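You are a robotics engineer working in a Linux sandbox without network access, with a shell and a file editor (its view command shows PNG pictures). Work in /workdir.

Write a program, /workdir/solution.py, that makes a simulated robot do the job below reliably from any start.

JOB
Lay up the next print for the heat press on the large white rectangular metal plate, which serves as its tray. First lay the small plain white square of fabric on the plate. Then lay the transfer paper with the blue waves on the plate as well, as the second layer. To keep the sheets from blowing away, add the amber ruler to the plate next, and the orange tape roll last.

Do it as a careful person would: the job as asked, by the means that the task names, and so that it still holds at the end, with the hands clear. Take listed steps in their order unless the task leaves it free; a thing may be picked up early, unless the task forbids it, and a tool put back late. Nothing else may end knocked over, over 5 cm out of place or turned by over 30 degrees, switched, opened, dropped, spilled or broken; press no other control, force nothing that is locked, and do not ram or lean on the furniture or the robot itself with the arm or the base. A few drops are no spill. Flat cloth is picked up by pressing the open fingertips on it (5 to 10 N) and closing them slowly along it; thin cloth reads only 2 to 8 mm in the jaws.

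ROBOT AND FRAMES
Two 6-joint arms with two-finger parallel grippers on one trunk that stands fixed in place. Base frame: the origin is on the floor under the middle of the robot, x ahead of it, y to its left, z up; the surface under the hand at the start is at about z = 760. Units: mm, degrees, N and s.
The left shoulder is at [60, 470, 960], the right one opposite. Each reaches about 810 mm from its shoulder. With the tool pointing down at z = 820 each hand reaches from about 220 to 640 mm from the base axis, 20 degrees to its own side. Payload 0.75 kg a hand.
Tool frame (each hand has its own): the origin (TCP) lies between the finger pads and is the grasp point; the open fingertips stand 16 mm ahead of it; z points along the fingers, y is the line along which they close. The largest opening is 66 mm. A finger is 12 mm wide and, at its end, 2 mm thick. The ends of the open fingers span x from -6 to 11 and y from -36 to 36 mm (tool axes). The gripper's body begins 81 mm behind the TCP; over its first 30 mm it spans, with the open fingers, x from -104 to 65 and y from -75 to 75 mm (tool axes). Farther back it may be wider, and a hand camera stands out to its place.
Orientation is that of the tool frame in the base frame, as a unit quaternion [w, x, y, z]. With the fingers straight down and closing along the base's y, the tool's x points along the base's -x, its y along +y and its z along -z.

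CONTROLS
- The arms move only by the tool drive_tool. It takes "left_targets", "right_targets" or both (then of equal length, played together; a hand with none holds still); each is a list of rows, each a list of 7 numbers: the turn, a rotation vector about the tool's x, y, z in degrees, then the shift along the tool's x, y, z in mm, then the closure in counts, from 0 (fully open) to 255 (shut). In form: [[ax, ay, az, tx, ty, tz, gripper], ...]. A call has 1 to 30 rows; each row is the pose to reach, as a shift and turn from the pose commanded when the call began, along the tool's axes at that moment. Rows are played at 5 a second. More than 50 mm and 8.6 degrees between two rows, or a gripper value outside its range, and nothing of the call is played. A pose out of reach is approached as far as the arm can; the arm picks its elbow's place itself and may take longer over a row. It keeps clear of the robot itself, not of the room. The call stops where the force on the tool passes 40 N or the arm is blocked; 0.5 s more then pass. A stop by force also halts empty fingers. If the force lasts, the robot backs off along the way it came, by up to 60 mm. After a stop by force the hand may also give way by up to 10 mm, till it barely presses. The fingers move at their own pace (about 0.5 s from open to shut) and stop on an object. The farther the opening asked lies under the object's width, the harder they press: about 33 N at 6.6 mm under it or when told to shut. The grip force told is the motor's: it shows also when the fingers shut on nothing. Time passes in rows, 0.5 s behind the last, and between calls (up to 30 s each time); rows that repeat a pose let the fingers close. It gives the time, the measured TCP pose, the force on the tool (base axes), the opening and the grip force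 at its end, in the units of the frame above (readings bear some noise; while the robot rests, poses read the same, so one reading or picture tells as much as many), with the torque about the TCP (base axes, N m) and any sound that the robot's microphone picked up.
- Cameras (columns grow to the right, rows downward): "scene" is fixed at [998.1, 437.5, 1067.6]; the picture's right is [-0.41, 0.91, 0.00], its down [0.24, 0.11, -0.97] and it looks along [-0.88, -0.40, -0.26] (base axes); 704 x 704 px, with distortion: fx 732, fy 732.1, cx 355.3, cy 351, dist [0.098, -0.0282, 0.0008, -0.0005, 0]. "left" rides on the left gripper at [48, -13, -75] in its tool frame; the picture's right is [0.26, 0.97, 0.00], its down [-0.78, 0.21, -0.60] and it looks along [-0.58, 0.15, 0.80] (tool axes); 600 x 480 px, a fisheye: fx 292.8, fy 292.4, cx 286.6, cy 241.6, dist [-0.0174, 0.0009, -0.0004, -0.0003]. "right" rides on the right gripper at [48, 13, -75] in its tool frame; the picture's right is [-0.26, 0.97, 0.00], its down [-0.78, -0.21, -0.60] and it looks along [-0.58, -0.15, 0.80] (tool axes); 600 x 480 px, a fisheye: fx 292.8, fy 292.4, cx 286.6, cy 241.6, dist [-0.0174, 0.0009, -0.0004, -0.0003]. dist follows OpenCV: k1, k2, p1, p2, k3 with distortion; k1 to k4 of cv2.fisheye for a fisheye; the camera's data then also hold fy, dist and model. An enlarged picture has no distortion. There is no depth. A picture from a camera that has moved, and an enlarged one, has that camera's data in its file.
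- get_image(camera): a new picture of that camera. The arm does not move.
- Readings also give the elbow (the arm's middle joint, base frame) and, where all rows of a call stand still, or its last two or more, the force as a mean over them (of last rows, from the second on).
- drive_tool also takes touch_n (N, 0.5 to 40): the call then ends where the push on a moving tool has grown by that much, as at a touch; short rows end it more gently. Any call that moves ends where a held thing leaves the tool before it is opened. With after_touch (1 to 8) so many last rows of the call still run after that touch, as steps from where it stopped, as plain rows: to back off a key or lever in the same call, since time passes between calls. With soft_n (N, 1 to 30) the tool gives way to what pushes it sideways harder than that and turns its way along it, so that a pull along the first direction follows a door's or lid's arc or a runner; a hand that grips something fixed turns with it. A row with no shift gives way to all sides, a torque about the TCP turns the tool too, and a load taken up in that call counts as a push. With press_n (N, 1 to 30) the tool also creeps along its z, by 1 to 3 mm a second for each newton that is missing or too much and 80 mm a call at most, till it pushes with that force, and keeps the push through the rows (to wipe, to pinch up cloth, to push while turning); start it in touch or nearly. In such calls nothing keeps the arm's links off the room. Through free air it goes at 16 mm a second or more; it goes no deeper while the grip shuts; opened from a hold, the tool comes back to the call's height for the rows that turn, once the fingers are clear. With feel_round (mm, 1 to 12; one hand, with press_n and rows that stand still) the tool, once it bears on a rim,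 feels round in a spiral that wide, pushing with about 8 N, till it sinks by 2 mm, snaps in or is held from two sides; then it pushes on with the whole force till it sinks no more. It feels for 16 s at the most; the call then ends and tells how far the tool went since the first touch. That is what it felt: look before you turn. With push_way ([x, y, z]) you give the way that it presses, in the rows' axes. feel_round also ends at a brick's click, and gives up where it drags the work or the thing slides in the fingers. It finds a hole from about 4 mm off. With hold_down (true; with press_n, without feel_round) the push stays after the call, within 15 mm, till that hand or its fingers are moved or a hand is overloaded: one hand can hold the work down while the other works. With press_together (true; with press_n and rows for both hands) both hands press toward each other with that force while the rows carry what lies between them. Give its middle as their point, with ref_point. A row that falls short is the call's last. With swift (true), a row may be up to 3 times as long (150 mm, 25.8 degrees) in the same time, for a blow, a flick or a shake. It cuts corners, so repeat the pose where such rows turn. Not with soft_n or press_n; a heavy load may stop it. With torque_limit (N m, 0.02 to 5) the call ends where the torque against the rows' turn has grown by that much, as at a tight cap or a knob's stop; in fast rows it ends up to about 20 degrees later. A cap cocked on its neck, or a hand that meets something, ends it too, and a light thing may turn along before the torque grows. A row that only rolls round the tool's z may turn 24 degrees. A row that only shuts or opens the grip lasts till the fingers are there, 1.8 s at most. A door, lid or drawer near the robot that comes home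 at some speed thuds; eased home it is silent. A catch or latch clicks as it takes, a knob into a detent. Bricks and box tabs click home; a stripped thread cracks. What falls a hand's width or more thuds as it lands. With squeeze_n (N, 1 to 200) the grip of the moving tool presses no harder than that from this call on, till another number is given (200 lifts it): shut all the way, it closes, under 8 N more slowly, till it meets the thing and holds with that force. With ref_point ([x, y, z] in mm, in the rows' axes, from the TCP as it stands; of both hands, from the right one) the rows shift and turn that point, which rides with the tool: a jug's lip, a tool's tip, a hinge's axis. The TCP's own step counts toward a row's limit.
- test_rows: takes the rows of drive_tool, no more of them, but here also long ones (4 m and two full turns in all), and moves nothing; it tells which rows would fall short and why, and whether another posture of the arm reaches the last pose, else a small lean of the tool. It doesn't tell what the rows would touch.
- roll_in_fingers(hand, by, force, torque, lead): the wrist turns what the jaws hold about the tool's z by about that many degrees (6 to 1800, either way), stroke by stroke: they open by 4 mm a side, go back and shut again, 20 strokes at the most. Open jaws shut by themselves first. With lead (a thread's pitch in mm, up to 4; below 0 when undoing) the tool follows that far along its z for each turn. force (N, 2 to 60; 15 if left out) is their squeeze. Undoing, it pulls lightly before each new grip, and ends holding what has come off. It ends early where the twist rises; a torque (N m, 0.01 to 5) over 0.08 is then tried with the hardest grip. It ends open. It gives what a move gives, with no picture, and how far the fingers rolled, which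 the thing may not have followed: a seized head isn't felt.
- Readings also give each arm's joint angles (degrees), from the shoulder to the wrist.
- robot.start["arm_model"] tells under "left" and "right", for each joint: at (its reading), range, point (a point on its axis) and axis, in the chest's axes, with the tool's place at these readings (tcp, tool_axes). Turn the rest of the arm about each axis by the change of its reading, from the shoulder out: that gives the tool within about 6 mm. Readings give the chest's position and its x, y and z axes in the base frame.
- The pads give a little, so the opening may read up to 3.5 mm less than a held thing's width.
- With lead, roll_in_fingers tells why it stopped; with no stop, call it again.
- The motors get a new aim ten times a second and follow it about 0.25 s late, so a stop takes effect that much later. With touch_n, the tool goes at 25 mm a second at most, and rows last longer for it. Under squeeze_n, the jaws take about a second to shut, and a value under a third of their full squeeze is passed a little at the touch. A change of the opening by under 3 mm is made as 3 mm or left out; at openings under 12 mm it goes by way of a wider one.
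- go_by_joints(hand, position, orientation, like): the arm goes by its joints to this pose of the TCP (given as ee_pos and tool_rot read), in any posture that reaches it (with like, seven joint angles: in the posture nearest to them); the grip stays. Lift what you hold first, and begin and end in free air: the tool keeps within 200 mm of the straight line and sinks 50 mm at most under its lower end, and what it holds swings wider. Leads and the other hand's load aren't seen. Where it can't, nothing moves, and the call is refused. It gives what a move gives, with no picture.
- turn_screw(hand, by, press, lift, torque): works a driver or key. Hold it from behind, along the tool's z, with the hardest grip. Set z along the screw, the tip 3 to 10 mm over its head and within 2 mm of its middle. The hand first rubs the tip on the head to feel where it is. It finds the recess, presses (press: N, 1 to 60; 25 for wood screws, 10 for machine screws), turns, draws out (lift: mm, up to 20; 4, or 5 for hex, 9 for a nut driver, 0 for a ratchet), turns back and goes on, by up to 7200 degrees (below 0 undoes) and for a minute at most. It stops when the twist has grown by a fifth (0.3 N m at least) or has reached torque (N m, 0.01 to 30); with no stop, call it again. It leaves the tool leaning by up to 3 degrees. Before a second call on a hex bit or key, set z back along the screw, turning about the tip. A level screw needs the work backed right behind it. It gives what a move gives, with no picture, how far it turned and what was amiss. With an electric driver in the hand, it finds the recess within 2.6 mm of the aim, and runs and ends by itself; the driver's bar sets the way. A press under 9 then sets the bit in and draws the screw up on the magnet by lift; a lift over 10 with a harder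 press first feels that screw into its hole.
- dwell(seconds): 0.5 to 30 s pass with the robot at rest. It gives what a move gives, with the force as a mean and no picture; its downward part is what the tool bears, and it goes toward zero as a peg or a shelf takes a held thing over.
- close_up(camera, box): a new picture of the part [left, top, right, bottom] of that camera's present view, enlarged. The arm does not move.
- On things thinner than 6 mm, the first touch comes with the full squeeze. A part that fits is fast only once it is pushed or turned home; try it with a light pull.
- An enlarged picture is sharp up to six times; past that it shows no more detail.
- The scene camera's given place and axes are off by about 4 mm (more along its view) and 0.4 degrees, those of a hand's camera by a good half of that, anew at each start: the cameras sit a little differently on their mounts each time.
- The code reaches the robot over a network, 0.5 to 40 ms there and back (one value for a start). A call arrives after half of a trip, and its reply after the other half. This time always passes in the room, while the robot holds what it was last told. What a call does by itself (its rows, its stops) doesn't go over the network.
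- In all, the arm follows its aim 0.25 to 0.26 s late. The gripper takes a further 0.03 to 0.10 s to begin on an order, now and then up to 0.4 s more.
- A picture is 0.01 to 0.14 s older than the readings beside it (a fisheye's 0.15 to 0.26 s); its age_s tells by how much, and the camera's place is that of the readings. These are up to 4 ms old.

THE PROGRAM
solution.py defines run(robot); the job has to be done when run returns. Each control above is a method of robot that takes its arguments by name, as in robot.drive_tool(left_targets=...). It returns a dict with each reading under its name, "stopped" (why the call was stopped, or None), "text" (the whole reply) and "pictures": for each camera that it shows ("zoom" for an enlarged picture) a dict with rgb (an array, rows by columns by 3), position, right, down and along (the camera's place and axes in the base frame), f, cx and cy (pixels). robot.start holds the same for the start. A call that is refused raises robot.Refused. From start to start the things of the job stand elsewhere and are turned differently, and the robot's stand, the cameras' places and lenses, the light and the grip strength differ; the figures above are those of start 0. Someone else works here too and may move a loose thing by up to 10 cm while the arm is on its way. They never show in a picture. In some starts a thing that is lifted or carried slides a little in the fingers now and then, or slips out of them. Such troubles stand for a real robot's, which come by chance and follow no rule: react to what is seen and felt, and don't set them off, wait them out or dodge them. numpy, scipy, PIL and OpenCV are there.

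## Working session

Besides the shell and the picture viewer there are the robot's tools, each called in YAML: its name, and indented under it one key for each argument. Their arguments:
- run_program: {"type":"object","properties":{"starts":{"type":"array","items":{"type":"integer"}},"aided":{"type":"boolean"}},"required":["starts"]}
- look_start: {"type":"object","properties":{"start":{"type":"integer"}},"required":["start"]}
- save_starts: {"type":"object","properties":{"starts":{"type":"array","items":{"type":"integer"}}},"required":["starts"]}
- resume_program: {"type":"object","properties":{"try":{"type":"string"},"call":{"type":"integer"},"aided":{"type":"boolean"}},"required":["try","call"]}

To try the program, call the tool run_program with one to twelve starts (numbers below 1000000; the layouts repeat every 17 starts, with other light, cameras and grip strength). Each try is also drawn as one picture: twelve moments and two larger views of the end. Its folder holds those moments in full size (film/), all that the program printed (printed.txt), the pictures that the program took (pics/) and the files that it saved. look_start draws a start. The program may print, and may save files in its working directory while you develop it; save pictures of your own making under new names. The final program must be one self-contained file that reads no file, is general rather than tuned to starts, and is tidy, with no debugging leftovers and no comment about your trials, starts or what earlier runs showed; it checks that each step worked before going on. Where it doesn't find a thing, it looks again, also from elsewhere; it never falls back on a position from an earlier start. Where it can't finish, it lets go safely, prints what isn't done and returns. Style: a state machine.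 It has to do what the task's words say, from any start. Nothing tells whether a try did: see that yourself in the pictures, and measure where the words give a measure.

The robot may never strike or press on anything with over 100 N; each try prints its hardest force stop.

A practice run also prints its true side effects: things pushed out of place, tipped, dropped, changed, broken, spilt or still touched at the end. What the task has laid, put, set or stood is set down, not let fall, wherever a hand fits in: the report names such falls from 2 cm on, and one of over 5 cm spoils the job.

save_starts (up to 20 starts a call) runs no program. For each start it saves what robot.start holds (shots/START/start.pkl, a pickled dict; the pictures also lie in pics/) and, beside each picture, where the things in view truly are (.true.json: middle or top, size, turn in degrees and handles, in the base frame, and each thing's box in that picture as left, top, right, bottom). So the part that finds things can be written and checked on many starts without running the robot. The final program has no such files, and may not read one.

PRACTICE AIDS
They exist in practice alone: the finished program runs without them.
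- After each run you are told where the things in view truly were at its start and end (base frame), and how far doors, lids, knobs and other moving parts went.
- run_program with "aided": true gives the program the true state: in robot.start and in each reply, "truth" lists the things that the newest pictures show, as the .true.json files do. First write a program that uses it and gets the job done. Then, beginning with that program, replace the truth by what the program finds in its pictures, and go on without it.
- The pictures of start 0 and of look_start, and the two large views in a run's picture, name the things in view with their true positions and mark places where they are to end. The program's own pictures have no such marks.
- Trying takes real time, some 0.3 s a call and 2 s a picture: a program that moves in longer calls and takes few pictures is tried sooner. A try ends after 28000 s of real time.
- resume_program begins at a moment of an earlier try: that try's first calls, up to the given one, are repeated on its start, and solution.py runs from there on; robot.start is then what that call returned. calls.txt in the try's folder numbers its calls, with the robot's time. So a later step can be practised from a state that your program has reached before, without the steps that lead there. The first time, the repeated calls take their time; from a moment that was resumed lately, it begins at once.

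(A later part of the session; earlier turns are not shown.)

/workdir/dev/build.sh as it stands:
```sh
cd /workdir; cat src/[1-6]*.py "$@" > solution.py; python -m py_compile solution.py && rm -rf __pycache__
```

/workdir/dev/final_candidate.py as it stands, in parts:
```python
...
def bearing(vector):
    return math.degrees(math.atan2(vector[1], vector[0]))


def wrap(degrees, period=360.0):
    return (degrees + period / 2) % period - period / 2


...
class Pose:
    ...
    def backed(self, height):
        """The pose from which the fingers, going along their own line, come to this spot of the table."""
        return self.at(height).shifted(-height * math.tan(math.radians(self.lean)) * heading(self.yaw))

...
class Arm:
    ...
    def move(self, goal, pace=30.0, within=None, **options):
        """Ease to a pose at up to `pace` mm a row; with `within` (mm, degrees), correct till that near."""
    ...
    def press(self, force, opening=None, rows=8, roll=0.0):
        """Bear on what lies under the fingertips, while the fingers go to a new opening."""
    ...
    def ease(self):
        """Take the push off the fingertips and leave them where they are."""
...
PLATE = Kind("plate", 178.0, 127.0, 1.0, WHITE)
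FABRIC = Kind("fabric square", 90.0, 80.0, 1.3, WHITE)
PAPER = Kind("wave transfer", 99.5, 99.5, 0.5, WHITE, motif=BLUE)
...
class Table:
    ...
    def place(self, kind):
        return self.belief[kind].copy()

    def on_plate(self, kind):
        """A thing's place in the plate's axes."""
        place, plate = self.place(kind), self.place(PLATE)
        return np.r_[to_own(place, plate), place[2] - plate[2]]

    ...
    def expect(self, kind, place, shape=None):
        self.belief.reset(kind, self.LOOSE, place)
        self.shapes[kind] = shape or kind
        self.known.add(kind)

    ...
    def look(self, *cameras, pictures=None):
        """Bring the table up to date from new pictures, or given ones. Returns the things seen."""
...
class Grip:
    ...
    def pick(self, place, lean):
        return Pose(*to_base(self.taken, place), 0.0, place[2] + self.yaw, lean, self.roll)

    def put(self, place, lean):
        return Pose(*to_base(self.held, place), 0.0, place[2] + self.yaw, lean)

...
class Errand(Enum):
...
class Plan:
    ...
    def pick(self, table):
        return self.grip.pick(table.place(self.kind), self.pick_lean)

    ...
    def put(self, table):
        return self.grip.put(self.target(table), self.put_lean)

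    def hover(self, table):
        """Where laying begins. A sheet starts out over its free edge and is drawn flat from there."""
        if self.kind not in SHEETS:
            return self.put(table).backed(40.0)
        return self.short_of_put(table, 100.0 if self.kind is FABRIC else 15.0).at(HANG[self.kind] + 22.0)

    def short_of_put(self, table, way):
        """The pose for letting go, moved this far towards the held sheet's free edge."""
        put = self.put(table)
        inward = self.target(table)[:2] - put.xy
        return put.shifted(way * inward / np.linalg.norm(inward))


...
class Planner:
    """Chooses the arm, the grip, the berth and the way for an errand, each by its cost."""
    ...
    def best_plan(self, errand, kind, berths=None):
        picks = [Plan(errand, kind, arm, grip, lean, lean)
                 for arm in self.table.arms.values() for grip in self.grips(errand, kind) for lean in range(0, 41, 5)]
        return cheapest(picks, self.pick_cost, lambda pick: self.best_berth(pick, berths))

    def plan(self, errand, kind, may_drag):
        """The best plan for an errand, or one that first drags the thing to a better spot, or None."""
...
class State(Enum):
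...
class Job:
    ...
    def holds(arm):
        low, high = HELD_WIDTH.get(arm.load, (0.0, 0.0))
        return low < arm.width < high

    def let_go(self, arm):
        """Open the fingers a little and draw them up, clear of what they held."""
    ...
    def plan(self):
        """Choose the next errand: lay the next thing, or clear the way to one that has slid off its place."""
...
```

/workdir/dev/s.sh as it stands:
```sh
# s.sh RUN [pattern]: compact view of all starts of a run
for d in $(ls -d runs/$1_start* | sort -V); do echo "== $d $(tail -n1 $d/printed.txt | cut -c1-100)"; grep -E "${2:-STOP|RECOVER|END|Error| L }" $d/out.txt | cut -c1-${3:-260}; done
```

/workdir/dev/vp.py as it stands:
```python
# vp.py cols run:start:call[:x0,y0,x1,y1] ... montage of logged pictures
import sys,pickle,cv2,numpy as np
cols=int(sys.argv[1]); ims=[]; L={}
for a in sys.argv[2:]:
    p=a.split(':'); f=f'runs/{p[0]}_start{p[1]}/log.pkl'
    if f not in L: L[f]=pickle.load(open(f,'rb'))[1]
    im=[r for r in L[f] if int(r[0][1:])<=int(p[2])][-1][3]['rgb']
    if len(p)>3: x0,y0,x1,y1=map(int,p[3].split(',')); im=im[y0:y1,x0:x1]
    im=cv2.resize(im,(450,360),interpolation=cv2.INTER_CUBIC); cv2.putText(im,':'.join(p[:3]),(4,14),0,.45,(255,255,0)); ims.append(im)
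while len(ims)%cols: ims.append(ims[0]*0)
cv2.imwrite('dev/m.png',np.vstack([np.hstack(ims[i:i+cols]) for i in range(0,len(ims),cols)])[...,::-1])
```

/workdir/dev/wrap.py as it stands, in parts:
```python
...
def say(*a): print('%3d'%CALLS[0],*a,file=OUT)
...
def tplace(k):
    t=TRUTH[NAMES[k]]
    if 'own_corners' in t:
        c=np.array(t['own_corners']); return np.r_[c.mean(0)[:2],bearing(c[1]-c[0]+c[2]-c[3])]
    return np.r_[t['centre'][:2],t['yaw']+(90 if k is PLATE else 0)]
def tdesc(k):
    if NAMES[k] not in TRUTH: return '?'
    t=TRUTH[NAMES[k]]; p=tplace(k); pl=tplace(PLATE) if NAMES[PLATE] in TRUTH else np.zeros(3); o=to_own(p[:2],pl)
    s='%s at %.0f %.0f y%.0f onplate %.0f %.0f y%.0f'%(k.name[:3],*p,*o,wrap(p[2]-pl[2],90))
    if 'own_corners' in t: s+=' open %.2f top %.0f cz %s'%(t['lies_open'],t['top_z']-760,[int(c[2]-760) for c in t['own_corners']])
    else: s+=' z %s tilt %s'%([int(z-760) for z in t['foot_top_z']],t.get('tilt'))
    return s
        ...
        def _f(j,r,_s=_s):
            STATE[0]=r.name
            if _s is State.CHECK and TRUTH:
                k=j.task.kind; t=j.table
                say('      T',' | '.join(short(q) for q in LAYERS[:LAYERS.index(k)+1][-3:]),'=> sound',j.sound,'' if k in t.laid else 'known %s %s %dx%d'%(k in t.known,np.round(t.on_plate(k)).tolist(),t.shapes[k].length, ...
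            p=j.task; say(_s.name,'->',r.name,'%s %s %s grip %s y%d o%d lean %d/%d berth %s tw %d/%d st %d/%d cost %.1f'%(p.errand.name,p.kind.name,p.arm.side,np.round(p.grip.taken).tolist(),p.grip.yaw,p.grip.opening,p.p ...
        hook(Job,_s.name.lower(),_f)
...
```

View /workdir/dev/m.png

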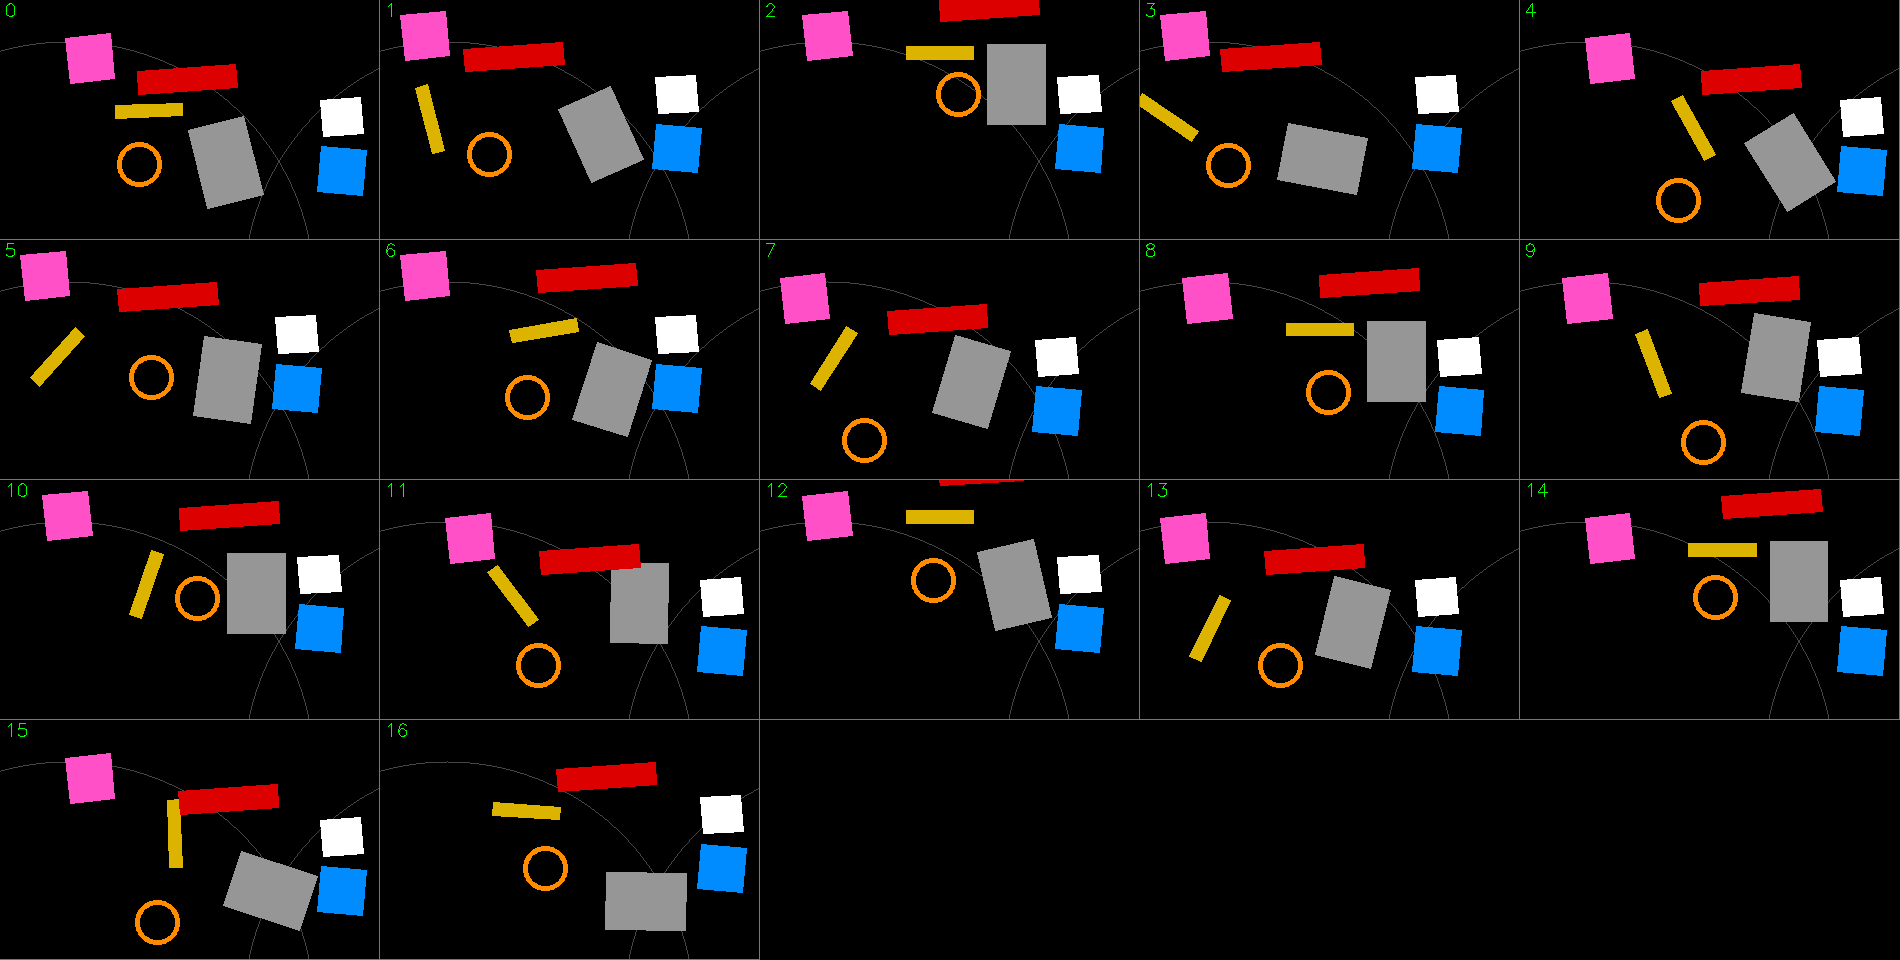

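```bash
cd /workdir; cp -r src src_bak2; grep -n "HANG\b" src/*.py | cut -c1-170; sed -n 75,100p src/30_vision.py; cat dev/ed.py
```

```text
src/30_vision.py:87:HANG = {FABRIC: 60.0, PAPER: 50.0, RULER: 0.0, TAPE: 0.0}       # how far a held thing hangs below the fingertips
src/40_table.py:80:        place, lowest = arm.grip.place_held(pose), max(pose.height - HANG[kind], 0.0)
src/50_plan.py:59:        return self.short_of_put(table, 100.0 if self.kind is FABRIC else 15.0).at(HANG[self.kind] + 22.0)
src/50_plan.py:272:        high = HANG[kind] + table.CLUTTER_HEIGHT + 20.0
src/50_plan.py:277:            rim = rim_points(kind, arm.grip.place_held(pose), pose.height - HANG[kind] - 8.0)
src/60_job.py:266:        steps = [(task.hover(table).at(HANG[kind]), 12.0, None)] if kind in SHEETS else []
        return np.vstack(points), np.vstack(normals)


PLATE = Kind("plate", 178.0, 127.0, 1.0, WHITE)
FABRIC = Kind("fabric square", 90.0, 80.0, 1.3, WHITE)
PAPER = Kind("wave transfer", 99.5, 99.5, 0.5, WHITE, motif=BLUE)
OTHER_PAPER = Kind("other transfer", 99.5, 99.5, 0.5, WHITE, motif=PINK)
RULER = Kind("ruler", 150.0, 28.0, 3.0, ORANGE)
TAPE = Kind("tape roll", 92.0, 92.0, 12.0, ORANGE, hole=75.0)
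SHEETS = (FABRIC, PAPER)
LAYERS = (FABRIC, PAPER, RULER, TAPE)
KINDS = (PAPER, PLATE, FABRIC, OTHER_PAPER, RULER, TAPE)        # the least mistakable first
HANG = {FABRIC: 60.0, PAPER: 50.0, RULER: 0.0, TAPE: 0.0}       # how far a held thing hangs below the fingertips
STACK_HEIGHT = 3.5                                  # of the plate with both sheets on it


# ---------------------------------------------------------------- pictures

def colour_classes(rgb):
    """Sort the pixels of a picture in which white is (1, 1, 1)."""
    red, green, blue = np.moveaxis(rgb, 2, 0)
    classes = np.full(red.shape, DARK, np.uint8)
    bright = np.maximum(red, blue) > 0.6
    classes[bright] = WHITE
    classes[bright & (blue - red > 0.25 * blue)] = BLUE
    classes[bright & (red - green > 0.2 * red) & (blue > green)] = PINK
def sub(p,*pairs):
    p='/workdir/'+p; s=open(p).read()
    for a,b in pairs:
        if isinstance(a,tuple):
            i=s.index(a[0]); j=s.index(a[1],i) if a[1] else len(s); s=s[:i]+b+s[j:]
        else:
            assert s.count(a)==1,(s.count(a),a); s=s.replace(a,b)
    open(p,'w').write(s)
```

```bash
cd /workdir; cat > dev/bench.py <<'E'

# ---- bench: lay the fabric again and again
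N_LAYS=5; TRAIL=[26.0]; B=dict(n=0,home=None,back=False,var=None)
VARS=[dict(h=26.,same=0),dict(h=26.,same=1)]
def lead(plan,pose): return pose.yaw-plan.grip.yaw+bearing(plan.grip.held)
_hover=Plan.hover
Plan.hover=lambda p,t: p.short_of_put(t,40.0).backed(B['var']['h']) if p.kind is FABRIC else _hover(p,t)
_bc=Planner.berth_cost
def _berth_cost(s,p):
    if p.kind is not FABRIC: return _bc(s,p)
    a,b=p.pick(s.table),p.put(s.table); way=bearing(b.xy-a.xy)
    dev=[abs(wrap(way-lead(p,q))) for q in (a,b)]
    cost=(p.put_lean/25)**2+((p.put_lean-p.pick_lean)/(3. if B['var']['same'] else 20.))**2+abs(wrap(p.berth[2]-B['skew'],90))/3
    return cost+sum((d/30.)**3 for d in dev)
Planner.berth_cost=_berth_cost
_route=Planner.route
Planner.route=lambda s,p: [p.hover(s.table)] if p.kind is FABRIC else _route(s,p)
def _lay(self):
    task,table=self.task,self.table; arm,put=task.arm,task.put(table)
    for pose,pace,within in [(put.backed(14.0),8.0,(2.5,0.8)),(put.backed(6.0),5.0,None)]:
        if arm.move(pose,pace=pace,within=within) or not self.holds(arm): return State.RECOVER
    table.look(arm.side); arm.press(2.0); arm.press(2.0,task.grip.opening+4.0,rows=6); arm.ease(); self.let_go(arm)
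    STATE[0]='CHECK'; return State.CHECK
Job.lay=_lay
_pl=Job.plan
def _plan(j):
    t=j.table; off=t.place(PLATE)[:2]-tplace(PLATE)[:2]
    if B['home'] is None: B['home']=t.on_plate(FABRIC)
    elif j.task: say('RES','back' if B['back'] else 'fwd ',B['var'],j.task.arm.side[0],'lean %d/%d'%(j.task.pick_lean,j.task.put_lean),tdesc(FABRIC),'| paper moved %.0f'%np.linalg.norm(tplace(PAPER)[:2]-B['paper']))
    B['paper']=tplace(PAPER)[:2]
    j.tries.clear(); j.misses.clear()
    if j.sound>=1:
        B['n']+=1
        if B['n']>=N_LAYS: return State.DONE
        t.laid.clear(); j.sound=0; j.misses[FABRIC]=2; p=tplace(FABRIC); p[:2]+=off; t.expect(FABRIC,p)
        h=B['home']; B['back']=True; B['skew']=h[2]
        j.task=j.planner.best_plan(Errand.LAY,FABRIC,[(*h[:2],h[2]+k) for k in (0,90,180,270)])[1]
        return State.APPROACH
    B['back']=False; B['skew']=0; B['var']=VARS[B['n']%len(VARS)]; B['all']=B.get('all',0)+1
    if B['all']>N_LAYS+3: return State.DONE
    return _pl(j)
Job.plan=_plan
E
sh dev/build.sh dev/wrap.py dev/bench.py
```

```text
(no output)
```

run_program:
  starts: [617,619,615,614]
  aided: true

```text
start 617: the program ran to its end; ended at 567 s after 275 calls; force stops 0; side effects: none; picture: runs/038_start617/film.png
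truly, at the start (base frame, mm): blank fabric patch middle [490.0, -40.0, 761.0], its own corners [[447.0, 2.0, 761.0], [453.0, -88.0, 761.0], [533.0, -82.0, 761.0], [527.0, 8.0, 761.0]], 100% lying open; blank photo plate middle [389.0, 114.0, 761.0], turned 82.0 degrees; wave transfer middle [370.0, -40.0, 760.0], its own corners [[325.0, 14.0, 760.0], [316.0, -86.0, 760.0], [415.0, -94.0, 760.0], [424.0, 5.0, 760.0]], 100% lying open; amber ruler middle [440.0, 492.0, 761.0], turned -42.0 degrees; heat tape roll middle [395.0, 283.0, 766.0], turned -12.0 degrees; lint roller middle [573.0, 247.0, 786.0], turned -86.0 degrees; sticky roll middle [576.0, 193.0, 786.0], turned to 0.0 degrees (shut 0.0, open 360.0); flower transfer middle [620.0, 520.0, 760.0], its own corners [[565.0, 564.0, 760.0], [576.0, 465.0, 760.0], [675.0, 475.0, 760.0], [665.0, 575.0, 760.0]], 100% lying open
truly, at the end (base frame, mm): blank fabric patch middle [387.0, 114.0, 762.0], its own corners [[341.0, 77.0, 762.0], [430.0, 73.0, 762.0], [433.0, 151.0, 762.0], [344.0, 155.0, 763.0]], 100% lying open; blank photo plate middle [389.0, 114.0, 761.0], turned 83.0 degrees; wave transfer middle [370.0, -40.0, 760.0], its own corners [[325.0, 14.0, 760.0], [316.0, -86.0, 760.0], [415.0, -94.0, 760.0], [424.0, 5.0, 760.0]], 100% lying open; amber ruler middle [440.0, 492.0, 761.0], turned -42.0 degrees; heat tape roll middle [395.0, 283.0, 766.0], turned -12.0 degrees; sticky roll middle [576.0, 193.0, 786.0], turned to 0.0 degrees (shut 0.0, open 360.0); lint roller middle [573.0, 247.0, 786.0], turned -86.0 degrees
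truly, parts that move: sticky roll turns from 0 (shut) to 360 (open) degrees: 0 at the start, 0 to 0 on the way, 0 at the end
Not done: wave transfer, ruler, tape roll

start 619: the program ran to its end; ended at 518 s after 257 calls; force stops 0; side effects: none; picture: runs/038_start619/film.png
truly, at the start (base frame, mm): blank fabric patch middle [440.0, -40.0, 761.0], its own corners [[397.0, 2.0, 761.0], [403.0, -88.0, 761.0], [483.0, -82.0, 761.0], [477.0, 8.0, 761.0]], 100% lying open; blank photo plate middle [385.0, 150.0, 761.0], turned 74.0 degrees; wave transfer middle [320.0, -40.0, 760.0], its own corners [[275.0, 14.0, 760.0], [266.0, -85.0, 760.0], [365.0, -94.0, 760.0], [374.0, 5.0, 760.0]], 100% lying open; amber ruler middle [437.0, 456.0, 761.0], turned -33.0 degrees; heat tape roll middle [254.0, 387.0, 766.0], turned -177.0 degrees; lint roller middle [523.0, 225.0, 786.0], turned -86.0 degrees; flower transfer middle [570.0, 520.0, 760.0], its own corners [[515.0, 564.0, 760.0], [526.0, 465.0, 760.0], [625.0, 476.0, 760.0], [614.0, 575.0, 760.0]], 100% lying open; sticky roll middle [526.0, 171.0, 786.0], turned to 0.0 degrees (shut 0.0, open 360.0)
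truly, at the end (base frame, mm): blank fabric patch middle [428.0, -51.0, 763.0], its own corners [[484.0, -70.0, 761.0], [436.0, 6.0, 762.0], [370.0, -39.0, 761.0], [435.0, -98.0, 762.0]], 97% lying open; blank photo plate middle [385.0, 150.0, 761.0], turned 74.0 degrees; wave transfer middle [320.0, -41.0, 760.0], its own corners [[276.0, 15.0, 760.0], [265.0, -85.0, 760.0], [365.0, -96.0, 760.0], [376.0, 3.0, 760.0]], 100% lying open; amber ruler middle [437.0, 456.0, 761.0], turned -33.0 degrees; heat tape roll middle [254.0, 387.0, 766.0], turned -177.0 degrees; sticky roll middle [526.0, 171.0, 786.0], turned to 0.0 degrees (shut 0.0, open 360.0); lint roller middle [523.0, 225.0, 786.0], turned -86.0 degrees; flower transfer middle [570.0, 520.0, 760.0], its own corners [[515.0, 564.0, 760.0], [526.0, 465.0, 760.0], [625.0, 476.0, 760.0], [614.0, 575.0, 760.0]], 100% lying open
truly, parts that move: sticky roll turns from 0 (shut) to 360 (open) degrees: 0 at the start, 0 to 0 on the way, 0 at the end
Not done: fabric square, wave transfer, ruler, tape roll

start 615: the program ran to its end; ended at 514 s after 269 calls; force stops 0; side effects: none; picture: runs/038_start615/film.png
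truly, at the start (base frame, mm): blank fabric patch middle [490.0, -40.0, 761.0], its own corners [[447.0, 2.0, 761.0], [453.0, -88.0, 761.0], [533.0, -82.0, 761.0], [527.0, 8.0, 761.0]], 100% lying open; blank photo plate middle [346.0, 215.0, 761.0], turned -11.0 degrees; wave transfer middle [370.0, -40.0, 760.0], its own corners [[325.0, 14.0, 760.0], [316.0, -85.0, 760.0], [415.0, -94.0, 760.0], [424.0, 5.0, 760.0]], 100% lying open; amber ruler middle [438.0, 559.0, 761.0], turned -124.0 degrees; heat tape roll middle [332.0, 423.0, 766.0], turned -46.0 degrees; lint roller middle [573.0, 329.0, 786.0], turned -86.0 degrees; sticky roll middle [576.0, 275.0, 786.0], turned to 0.0 degrees (shut 0.0, open 360.0); flower transfer middle [620.0, 520.0, 760.0], its own corners [[565.0, 564.0, 760.0], [576.0, 465.0, 760.0], [675.0, 476.0, 760.0], [664.0, 575.0, 760.0]], 100% lying open
truly, at the end (base frame, mm): blank fabric patch middle [348.0, 216.0, 762.0], its own corners [[320.0, 268.0, 762.0], [299.0, 182.0, 762.0], [376.0, 163.0, 762.0], [397.0, 249.0, 762.0]], 100% lying open; blank photo plate middle [346.0, 215.0, 761.0], turned -11.0 degrees; wave transfer middle [371.0, -47.0, 760.0], its own corners [[339.0, 16.0, 760.0], [307.0, -79.0, 760.0], [402.0, -111.0, 760.0], [434.0, -16.0, 760.0]], 100% lying open; amber ruler middle [438.0, 559.0, 761.0], turned -124.0 degrees; heat tape roll middle [332.0, 423.0, 766.0], turned -46.0 degrees; sticky roll middle [576.0, 275.0, 786.0], turned to 0.0 degrees (shut 0.0, open 360.0); lint roller middle [573.0, 329.0, 786.0], turned -86.0 degrees; flower transfer middle [620.0, 520.0, 760.0], its own corners [[565.0, 564.0, 760.0], [576.0, 465.0, 760.0], [675.0, 476.0, 760.0], [664.0, 575.0, 760.0]], 100%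 lying open
truly, parts that move: sticky roll turns from 0 (shut) to 360 (open) degrees: 0 at the start, 0 to 0 on the way, 0 at the end
Not done: wave transfer, ruler, tape roll

start 614: the program ran to its end; ended at 470 s after 254 calls; force stops 0; side effects: none; picture: runs/038_start614/film.png
truly, at the start (base frame, mm): blank fabric patch middle [490.0, -90.0, 761.0], its own corners [[447.0, -48.0, 761.0], [453.0, -138.0, 761.0], [533.0, -132.0, 761.0], [527.0, -42.0, 761.0]], 100% lying open; blank photo plate middle [512.0, 50.0, 761.0], turned -90.0 degrees; wave transfer middle [370.0, -90.0, 760.0], its own corners [[325.0, -36.0, 760.0], [316.0, -135.0, 760.0], [415.0, -144.0, 760.0], [424.0, -45.0, 760.0]], 100% lying open; amber ruler middle [582.0, 220.0, 761.0], turned -90.0 degrees; heat tape roll middle [489.0, 180.0, 766.0], turned 37.0 degrees; lint roller middle [685.0, 110.0, 786.0], turned -86.0 degrees; sticky roll middle [688.0, 56.0, 786.0], turned to 0.0 degrees (shut 0.0, open 360.0)
truly, at the end (base frame, mm): blank fabric patch middle [513.0, 51.0, 763.0], its own corners [[458.0, 73.0, 762.0], [499.0, -7.0, 764.0], [569.0, 31.0, 763.0], [528.0, 108.0, 762.0]], 100% lying open; blank photo plate middle [512.0, 50.0, 761.0], turned -90.0 degrees; wave transfer middle [370.0, -90.0, 760.0], its own corners [[325.0, -36.0, 760.0], [316.0, -135.0, 760.0], [415.0, -144.0, 760.0], [424.0, -45.0, 760.0]], 100% lying open; amber ruler middle [582.0, 220.0, 761.0], turned -90.0 degrees; heat tape roll middle [489.0, 180.0, 766.0], turned 37.0 degrees; sticky roll middle [688.0, 56.0, 786.0], turned to 0.0 degrees (shut 0.0, open 360.0); lint roller middle [685.0, 110.0, 786.0], turned -86.0 degrees
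truly, parts that move: sticky roll turns from 0 (shut) to 360 (open) degrees: 0 at the start, 0 to 0 on the way, 0 at the end
Not done: wave transfer, ruler, tape roll
```

```bash
cd /workdir; sh dev/s.sh 038 "RES|STOP|RECOVER|Error" 190
```

```text
== runs/038_start614 Not done: wave transfer, ruler, tape roll
 33 RES fwd  {'h': 26.0, 'same': 0} r lean 15/45 fab at 515 56 y-62 onplate 3 6 y28 open 1.00 top 6 cz [2, 2, 2, 2] | paper moved 0
 62 RES back {'h': 26.0, 'same': 0} r lean 40/25 fab at 486 -94 y-70 onplate -26 -144 y20 open 1.00 top 12 cz [1, 1, 2, 1] | paper moved 0
 86 RES fwd  {'h': 26.0, 'same': 1} r lean 40/40 fab at 517 55 y-65 onplate 5 5 y25 open 1.00 top 5 cz [2, 3, 4, 2] | paper moved 0
114 RES back {'h': 26.0, 'same': 1} r lean 40/40 fab at 481 -91 y-65 onplate -31 -141 y25 open 1.00 top 4 cz [1, 4, 3, 1] | paper moved 0
142 RES fwd  {'h': 26.0, 'same': 0} l lean 40/30 fab at 507 50 y-17 onplate -5 -0 y-17 open 1.00 top 7 cz [2, 5, 6, 2] | paper moved 0
173 RES back {'h': 26.0, 'same': 0} l lean 25/45 fab at 486 -89 y-95 onplate -26 -139 y-5 open 1.00 top 3 cz [1, 3, 1, 1] | paper moved 0
200 RES fwd  {'h': 26.0, 'same': 1} r lean 40/40 fab at 515 54 y-64 onplate 3 4 y26 open 1.00 top 5 cz [2, 4, 4, 2] | paper moved 0
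228 RES back {'h': 26.0, 'same': 1} r lean 40/40 fab at 491 -94 y-87 onplate -21 -144 y3 open 1.00 top 4 cz [2, 2, 1, 1] | paper moved 0
254 RES fwd  {'h': 26.0, 'same': 0} r lean 15/45 fab at 514 51 y-62 onplate 2 1 y28 open 1.00 top 6 cz [2, 4, 3, 2] | paper moved 0
== runs/038_start615 Not done: wave transfer, ruler, tape roll
 34 RES fwd  {'h': 26.0, 'same': 0} l lean 40/25 fab at 354 217 y-101 onplate 4 -7 y0 open 1.00 top 6 cz [4, 2, 2, 2] | paper moved 0
 66 RES back {'h': 26.0, 'same': 0} l lean 15/45 fab at 494 -42 y-85 onplate -224 -194 y16 open 1.00 top 3 cz [1, 1, 1, 3] | paper moved 7
 93 RES fwd  {'h': 26.0, 'same': 1} l lean 40/40 fab at 350 218 y-98 onplate 4 -3 y3 open 1.00 top 5 cz [4, 2, 2, 2] | paper moved 0
125 RES back {'h': 26.0, 'same': 1} l lean 40/40 fab at 495 -42 y-85 onplate -224 -196 y16 open 1.00 top 4 cz [1, 1, 1, 3] | paper moved 0
152 RES fwd  {'h': 26.0, 'same': 0} l lean 40/25 fab at 348 216 y-102 onplate 1 -2 y-1 open 1.00 top 6 cz [2, 2, 2, 4] | paper moved 0
183 RES back {'h': 26.0, 'same': 0} l lean 15/45 fab at 492 -41 y-87 onplate -224 -193 y14 open 1.00 top 3 cz [1, 1, 1, 2] | paper moved 0
211 RES fwd  {'h': 26.0, 'same': 1} l lean 40/40 fab at 347 218 y-101 onplate 3 -0 y0 open 1.00 top 6 cz [2, 2, 2, 2] | paper moved 0
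242 RES back {'h': 26.0, 'same': 1} l lean 40/40 fab at 491 -44 y-86 onplate -226 -192 y15 open 1.00 top 4 cz [1, 1, 1, 1] | paper moved 1
269 RES fwd  {'h': 26.0, 'same': 0} l lean 40/25 fab at 348 216 y-104 onplate 1 -2 y-3 open 1.00 top 6 cz [2, 2, 2, 2] | paper moved 0
== runs/038_start617 Not done: wave transfer, ruler, tape roll
 35 RES fwd  {'h': 26.0, 'same': 0} r lean 25/35 fab at 399 95 y-22 onplate -12 17 y-14 open 0.84 top 17 cz [3, 2, 2, 7] | paper moved 0
 66 RES back {'h': 26.0, 'same': 0} r lean 30/25 fab at 500 -25 y-86 onplate -127 124 y11 open 1.00 top 7 cz [1, 1, 1, 3] | paper moved 0
 97 RES fwd  {'h': 26.0, 'same': 1} r lean 35/35 fab at 372 116 y0 onplate 17 0 y8 open 1.00 top 7 cz [2, 2, 2, 4] | paper moved 0
129 RES back {'h': 26.0, 'same': 1} r lean 35/35 fab at 472 -45 y-50 onplate -102 148 y-43 open 1.00 top 6 cz [2, 1, 1, 3] | paper moved 0
157 RES fwd  {'h': 26.0, 'same': 0} r lean 15/35 fab at 388 117 y-5 onplate 1 -3 y3 open 1.00 top 5 cz [3, 2, 2, 3] | paper moved 0
185 RES back {'h': 26.0, 'same': 0} r lean 40/25 fab at 490 -43 y-78 onplate -120 143 y19 open 1.00 top 9 cz [2, 1, 1, 3] | paper moved 0
214 RES fwd  {'h': 26.0, 'same': 1} r lean 35/35 fab at 388 116 y-3 onplate 2 -2 y4 open 1.00 top 5 cz [2, 2, 2, 4] | paper moved 0
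245 RES back {'h': 26.0, 'same': 1} r lean 40/40 fab at 489 -41 y-80 onplate -118 142 y17 open 1.00 top 7 cz [1, 1, 1, 3] | paper moved 0
275 RES fwd  {'h': 26.0, 'same': 0} r lean 25/35 fab at 387 114 y-3 onplate 2 0 y4 open 1.00 top 5 cz [2, 2, 2, 3] | paper moved 0
== runs/038_start619 Not done: fabric square, wave transfer, ruler, tape roll
 34 RES fwd  {'h': 26.0, 'same': 0} l lean 25/15 fab at 399 153 y-97 onplate -13 -7 y9 open 1.00 top 8 cz [8, 2, 2, 2] | paper moved 0
 65 RES back {'h': 26.0, 'same': 0} r lean 40/25 fab at 450 -41 y178 onplate -115 166 y14 open 1.00 top 4 cz [1, 1, 1, 1] | paper moved 0
 94 RES fwd  {'h': 26.0, 'same': 1} l lean 30/30 fab at 387 150 y160 onplate -2 -1 y-4 open 1.00 top 7 cz [2, 3, 2, 2] | paper moved 0
126 RES back {'h': 26.0, 'same': 1} r lean 40/40 fab at 431 -39 y123 onplate -96 169 y-41 open 1.00 top 5 cz [1, 2, 1, 1] | paper moved 0
153 RES fwd  {'h': 26.0, 'same': 0} r lean 15/40 fab at 384 154 y168 onplate 2 -3 y4 open 1.00 top 5 cz [2, 2, 5, 3] | paper moved 0
181 RES back {'h': 26.0, 'same': 0} l lean 15/45 fab at 443 -44 y177 onplate -109 171 y13 open 1.00 top 6 cz [1, 3, 2, 1] | paper moved 0
208 RES fwd  {'h': 26.0, 'same': 1} l lean 25/25 fab at 386 152 y155 onplate -0 -2 y-9 open 1.00 top 6 cz [3, 3, 2, 2] | paper moved 0
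237 RES back {'h': 26.0, 'same': 1} r lean 40/40 fab at 431 -50 y130 onplate -100 180 y-34 open 0.97 top 11 cz [1, 2, 1, 2] | paper moved 1
242 RES fwd  {'h': 26.0, 'same': 0} r lean 15/40 fab at 431 -50 y130 onplate -100 180 y-34 open 0.97 top 11 cz [1, 2, 1, 2] | paper moved 0
247 RES fwd  {'h': 26.0, 'same': 0} r lean 15/40 fab at 431 -50 y130 onplate -100 180 y-34 open 0.97 top 11 cz [1, 2, 1, 2] | paper moved 0
252 RES fwd  {'h': 26.0, 'same': 0} r lean 15/40 fab at 431 -50 y130 onplate -100 180 y-34 open 0.97 top 11 cz [1, 2, 1, 2] | paper moved 0
257 RES fwd  {'h': 26.0, 'same': 0} r lean 15/40 fab at 431 -50 y130 onplate -100 180 y-34 open 0.97 top 11 cz [1, 2, 1, 2] | paper moved 0
```

```bash
cd /workdir; sed -n 9,38p runs/038_start617/out.txt | cut -c1-180; sed -n 10,36p runs/038_start619/out.txt | cut -c1-180 | grep -E "PLAN|press|touch| H |look"; python dev/vp.py 4 038:617:12 038:617:20 038:617:23 038:617:27 038:619:13 038:619:21 038:619:24 038:619:28
```

```text
  5 SURVEY -> PLAN 
  5 PLAN -> APPROACH LAY fabric square right grip [-23.0, 0.0] y90 o28 lean 25/35 berth [0.0, 0.0, 0.0] tw -48/24 st 554/543 cost 10.2
  6    move l (330.0 480.0 h220.0 y-15.0 l5.0 r0.00) err -1.8 -2.6 h-2.8 y0.0 r-0.88 w66.0
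  7    move r (485.9 -21.0 h95.0 y4.3 l25.0 r0.00) err -2.9 -0.8 h-6.7 y0.0 r-0.20 w27.9
  8    look r pla[-3, -4] fab[-3, -4] | unk [] (482.6 -20.6 h90.1 y4.1 l24.1 r0.05)
  9    move r (467.1 -22.2 h40.0 y4.2 l25.0 r0.00) err -2.9 -3.0 h-4.7 y-0.1 r-0.77 w27.9
 10    look r wav[-2, -4] pla[-3, -3] fab[-2, -4] | unk [] (464.5 -24.3 h36.0 y4.2 l24.5 r-0.75)
 12    move r (480.6 -21.1 h11.3 y4.2 l25.0 r0.00) err 0.3 -0.9 h-2.1 y0.1 r-0.33 w27.9
 13    look r wav[-2, -4] pla[-3, -3] fab[-2, -4] | unk [] (480.9 -22.0 h9.4 y4.4 l25.1 r-0.33)
 13 APPROACH -> GRASP 
 14    move r (484.0 -20.9 h4.0 y4.3 l25.0 r0.00) err 0.6 -0.4 h0.2 y-0.2 r0.09 w27.9
 15    press [8.0] {} (488.6 -17.4 h1.8 y4.6 l25.9 r0.78) w 28.2 ff 0.0 F [-13.1, -14.6, 13.6]
 16    press [8.0] {'rows': 2, 'roll': -0.78} (489.6 -17.0 h1.8 y4.4 l26.1 r0.83) w 28.2 ff 0.3 F [-12.1, -16.0, 11.5]
 17    press [8.0] {'rows': 2, 'roll': -0.83} (490.0 -16.7 h1.7 y4.5 l26.1 r0.11) w 27.9 ff 0.1 F [-13.1, -17.0, 12.2]
 18    press [8.0, 0.0] {} (491.1 -14.3 h1.6 y4.5 l26.6 r0.10) w 1.6 ff 18.2 F [-11.1, -12.8, 12.9]
 19    touch [0.0] {} (491.1 -13.9 h0.2 y4.1 l26.6 r0.21) w 1.6 ff 17.8 F [12.6, 18.4, -3.7]
 20    move r (491.1 -13.9 h26.0 y4.1 l26.6 r0.21) err 0.9 1.3 h6.3 y0.1 r0.47 w1.6
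 21    look r pla[-3, -3] | unk [] (491.9 -12.3 h32.3 y4.1 l27.0 r0.69)
 21       H fab at 491 -34 y-80 onplate -121 132 y18 open 0.66 top 55 cz [40, 20, 1, 1] | held err [6, 1] y-6 grip [-23.0, 0.0] 90
 21 GRASP -> CARRY 
 22    move r (400.4 90.6 h26.0 y82.8 l35.0 r0.00) err 0.9 -0.2 h8.0 y-0.2 r-0.07 w1.6
 23    look r pla[-1, 0] | unk [] (398.9 90.3 h34.5 y82.8 l35.3 r0.09)
 23       H fab at 414 71 y-34 onplate -31 39 y-26 open 0.59 top 55 cz [38, 2, 2, 2] | held err [9, 17] y27 grip [-23.0, 0.0] 90
 23 CARRY -> LAY 
 25    move r (363.7 106.7 h14.0 y82.8 l35.0 r0.00) err -2.3 -0.6 h-2.8 y0.1 r-0.01 w1.6
 26    move r (364.5 112.3 h6.0 y82.8 l35.0 r0.00) err -1.1 -0.7 h-1.3 y0.1 r0.22 w1.6
 27    look r pla[-1, 0] | unk [] (363.1 111.7 h4.9 y82.9 l35.2 r0.20)
 27       H fab at 387 94 y-12 onplate -1 20 y-4 open 0.71 top 25 cz [9, 3, 10, 3] | held err [0, 15] y5 grip [-23.0, 0.0] 90
 28    press [2.0] {} (364.4 114.4 h3.6 y82.8 l35.7 r0.10) w 1.6 ff 17.4 F [-4.6, -5.8, 7.0]
 29    press [2.0, 32.0] {'rows': 6} (364.8 115.3 h3.2 y82.9 l35.8 r0.01) w 32.2 ff 0.0 F [-5.6, -9.1, 8.3]
  6    look l wav[-6, -3] pla[-7, -2] fab[-6, -2] oth[-8, -2] | unk [] (415.5 69.8 h207.9 y-33.5 l7.5 r0.63)
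  6 SURVEY -> PLAN 
  6 PLAN -> APPROACH LAY fabric square left grip [-23.0, 0.0] y90 o28 lean 25/15 berth [0.0, 0.0, 270.0] tw 64/30 st 570/393 cost 7.9
  8    look l pla[-7, -2] fab[-7, -2] oth[-9, -1] rul[-8, 0] | unk [] (432.6 -19.4 h90.5 y4.2 l25.4 r0.87)
 10    look l wav[-7, -2] pla[-7, -1] fab[-7, -2] oth[-9, -1] rul[-8, 0] | unk [] (413.3 -19.7 h37.1 y4.0 l25.1 r0.27)
 14    look l pla[-7, -1] fab[-7, -2] rul[-9, 1] | unk [] (427.3 -20.9 h11.3 y4.1 l25.0 r-0.22)
 16    press [8.0] {} (431.8 -20.8 h3.4 y3.9 l25.7 r-0.41) w 28.1 ff 0.4 F [-11.3, 19.5, 12.5]
 17    press [8.0] {'rows': 2, 'roll': 0.41} (433.2 -22.0 h3.4 y4.0 l26.0 r-0.44) w 28.1 ff 0.9 F [-7.8, 13.8, 11.8]
 18    press [8.0] {'rows': 2, 'roll': 0.44} (433.6 -22.6 h3.6 y4.0 l25.8 r-0.09) w 28.1 ff 0.5 F [-12.5, 21.8, 12.1]
 19    press [8.0, 0.0] {} (435.1 -23.8 h3.5 y4.1 l26.2 r-0.35) w 2.2 ff 16.0 F [-3.9, 4.4, 12.7]
 20    touch [0.0] {} (433.9 -25.2 h0.5 y3.8 l25.4 r-0.71) w 2.2 ff 16.0 F [-7.4, 13.0, -2.8]
 22    look l pla[-7, -1] oth[-8, -1] rul[-8, 1] | unk [] (434.9 -25.6 h27.1 y4.3 l25.7 r-0.96)
 22       H fab at 447 -36 y-84 onplate -111 161 y22 open 0.67 top 38 cz [35, 1, 1, 20] | held err [-4, -12] y-1 grip [-23.0, 0.0] 90
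 24    look l wav[-6, -2] pla[-7, -2] oth[-9, -1] rul[-7, 0] | unk [] (365.1 136.9 h27.0 y-15.9 l14.9 r-0.06)
 24       H fab at 371 126 y-108 onplate 7 27 y-2 open 0.69 top 42 cz [39, 2, 2, 13] | held err [-5, -9] y2 grip [-23.0, 0.0] 90
 27    look l pla[-7, -2] oth[-8, -1] rul[-6, 0] | unk [] (384.0 172.7 h7.5 y-15.5 l15.3 r0.15)
```

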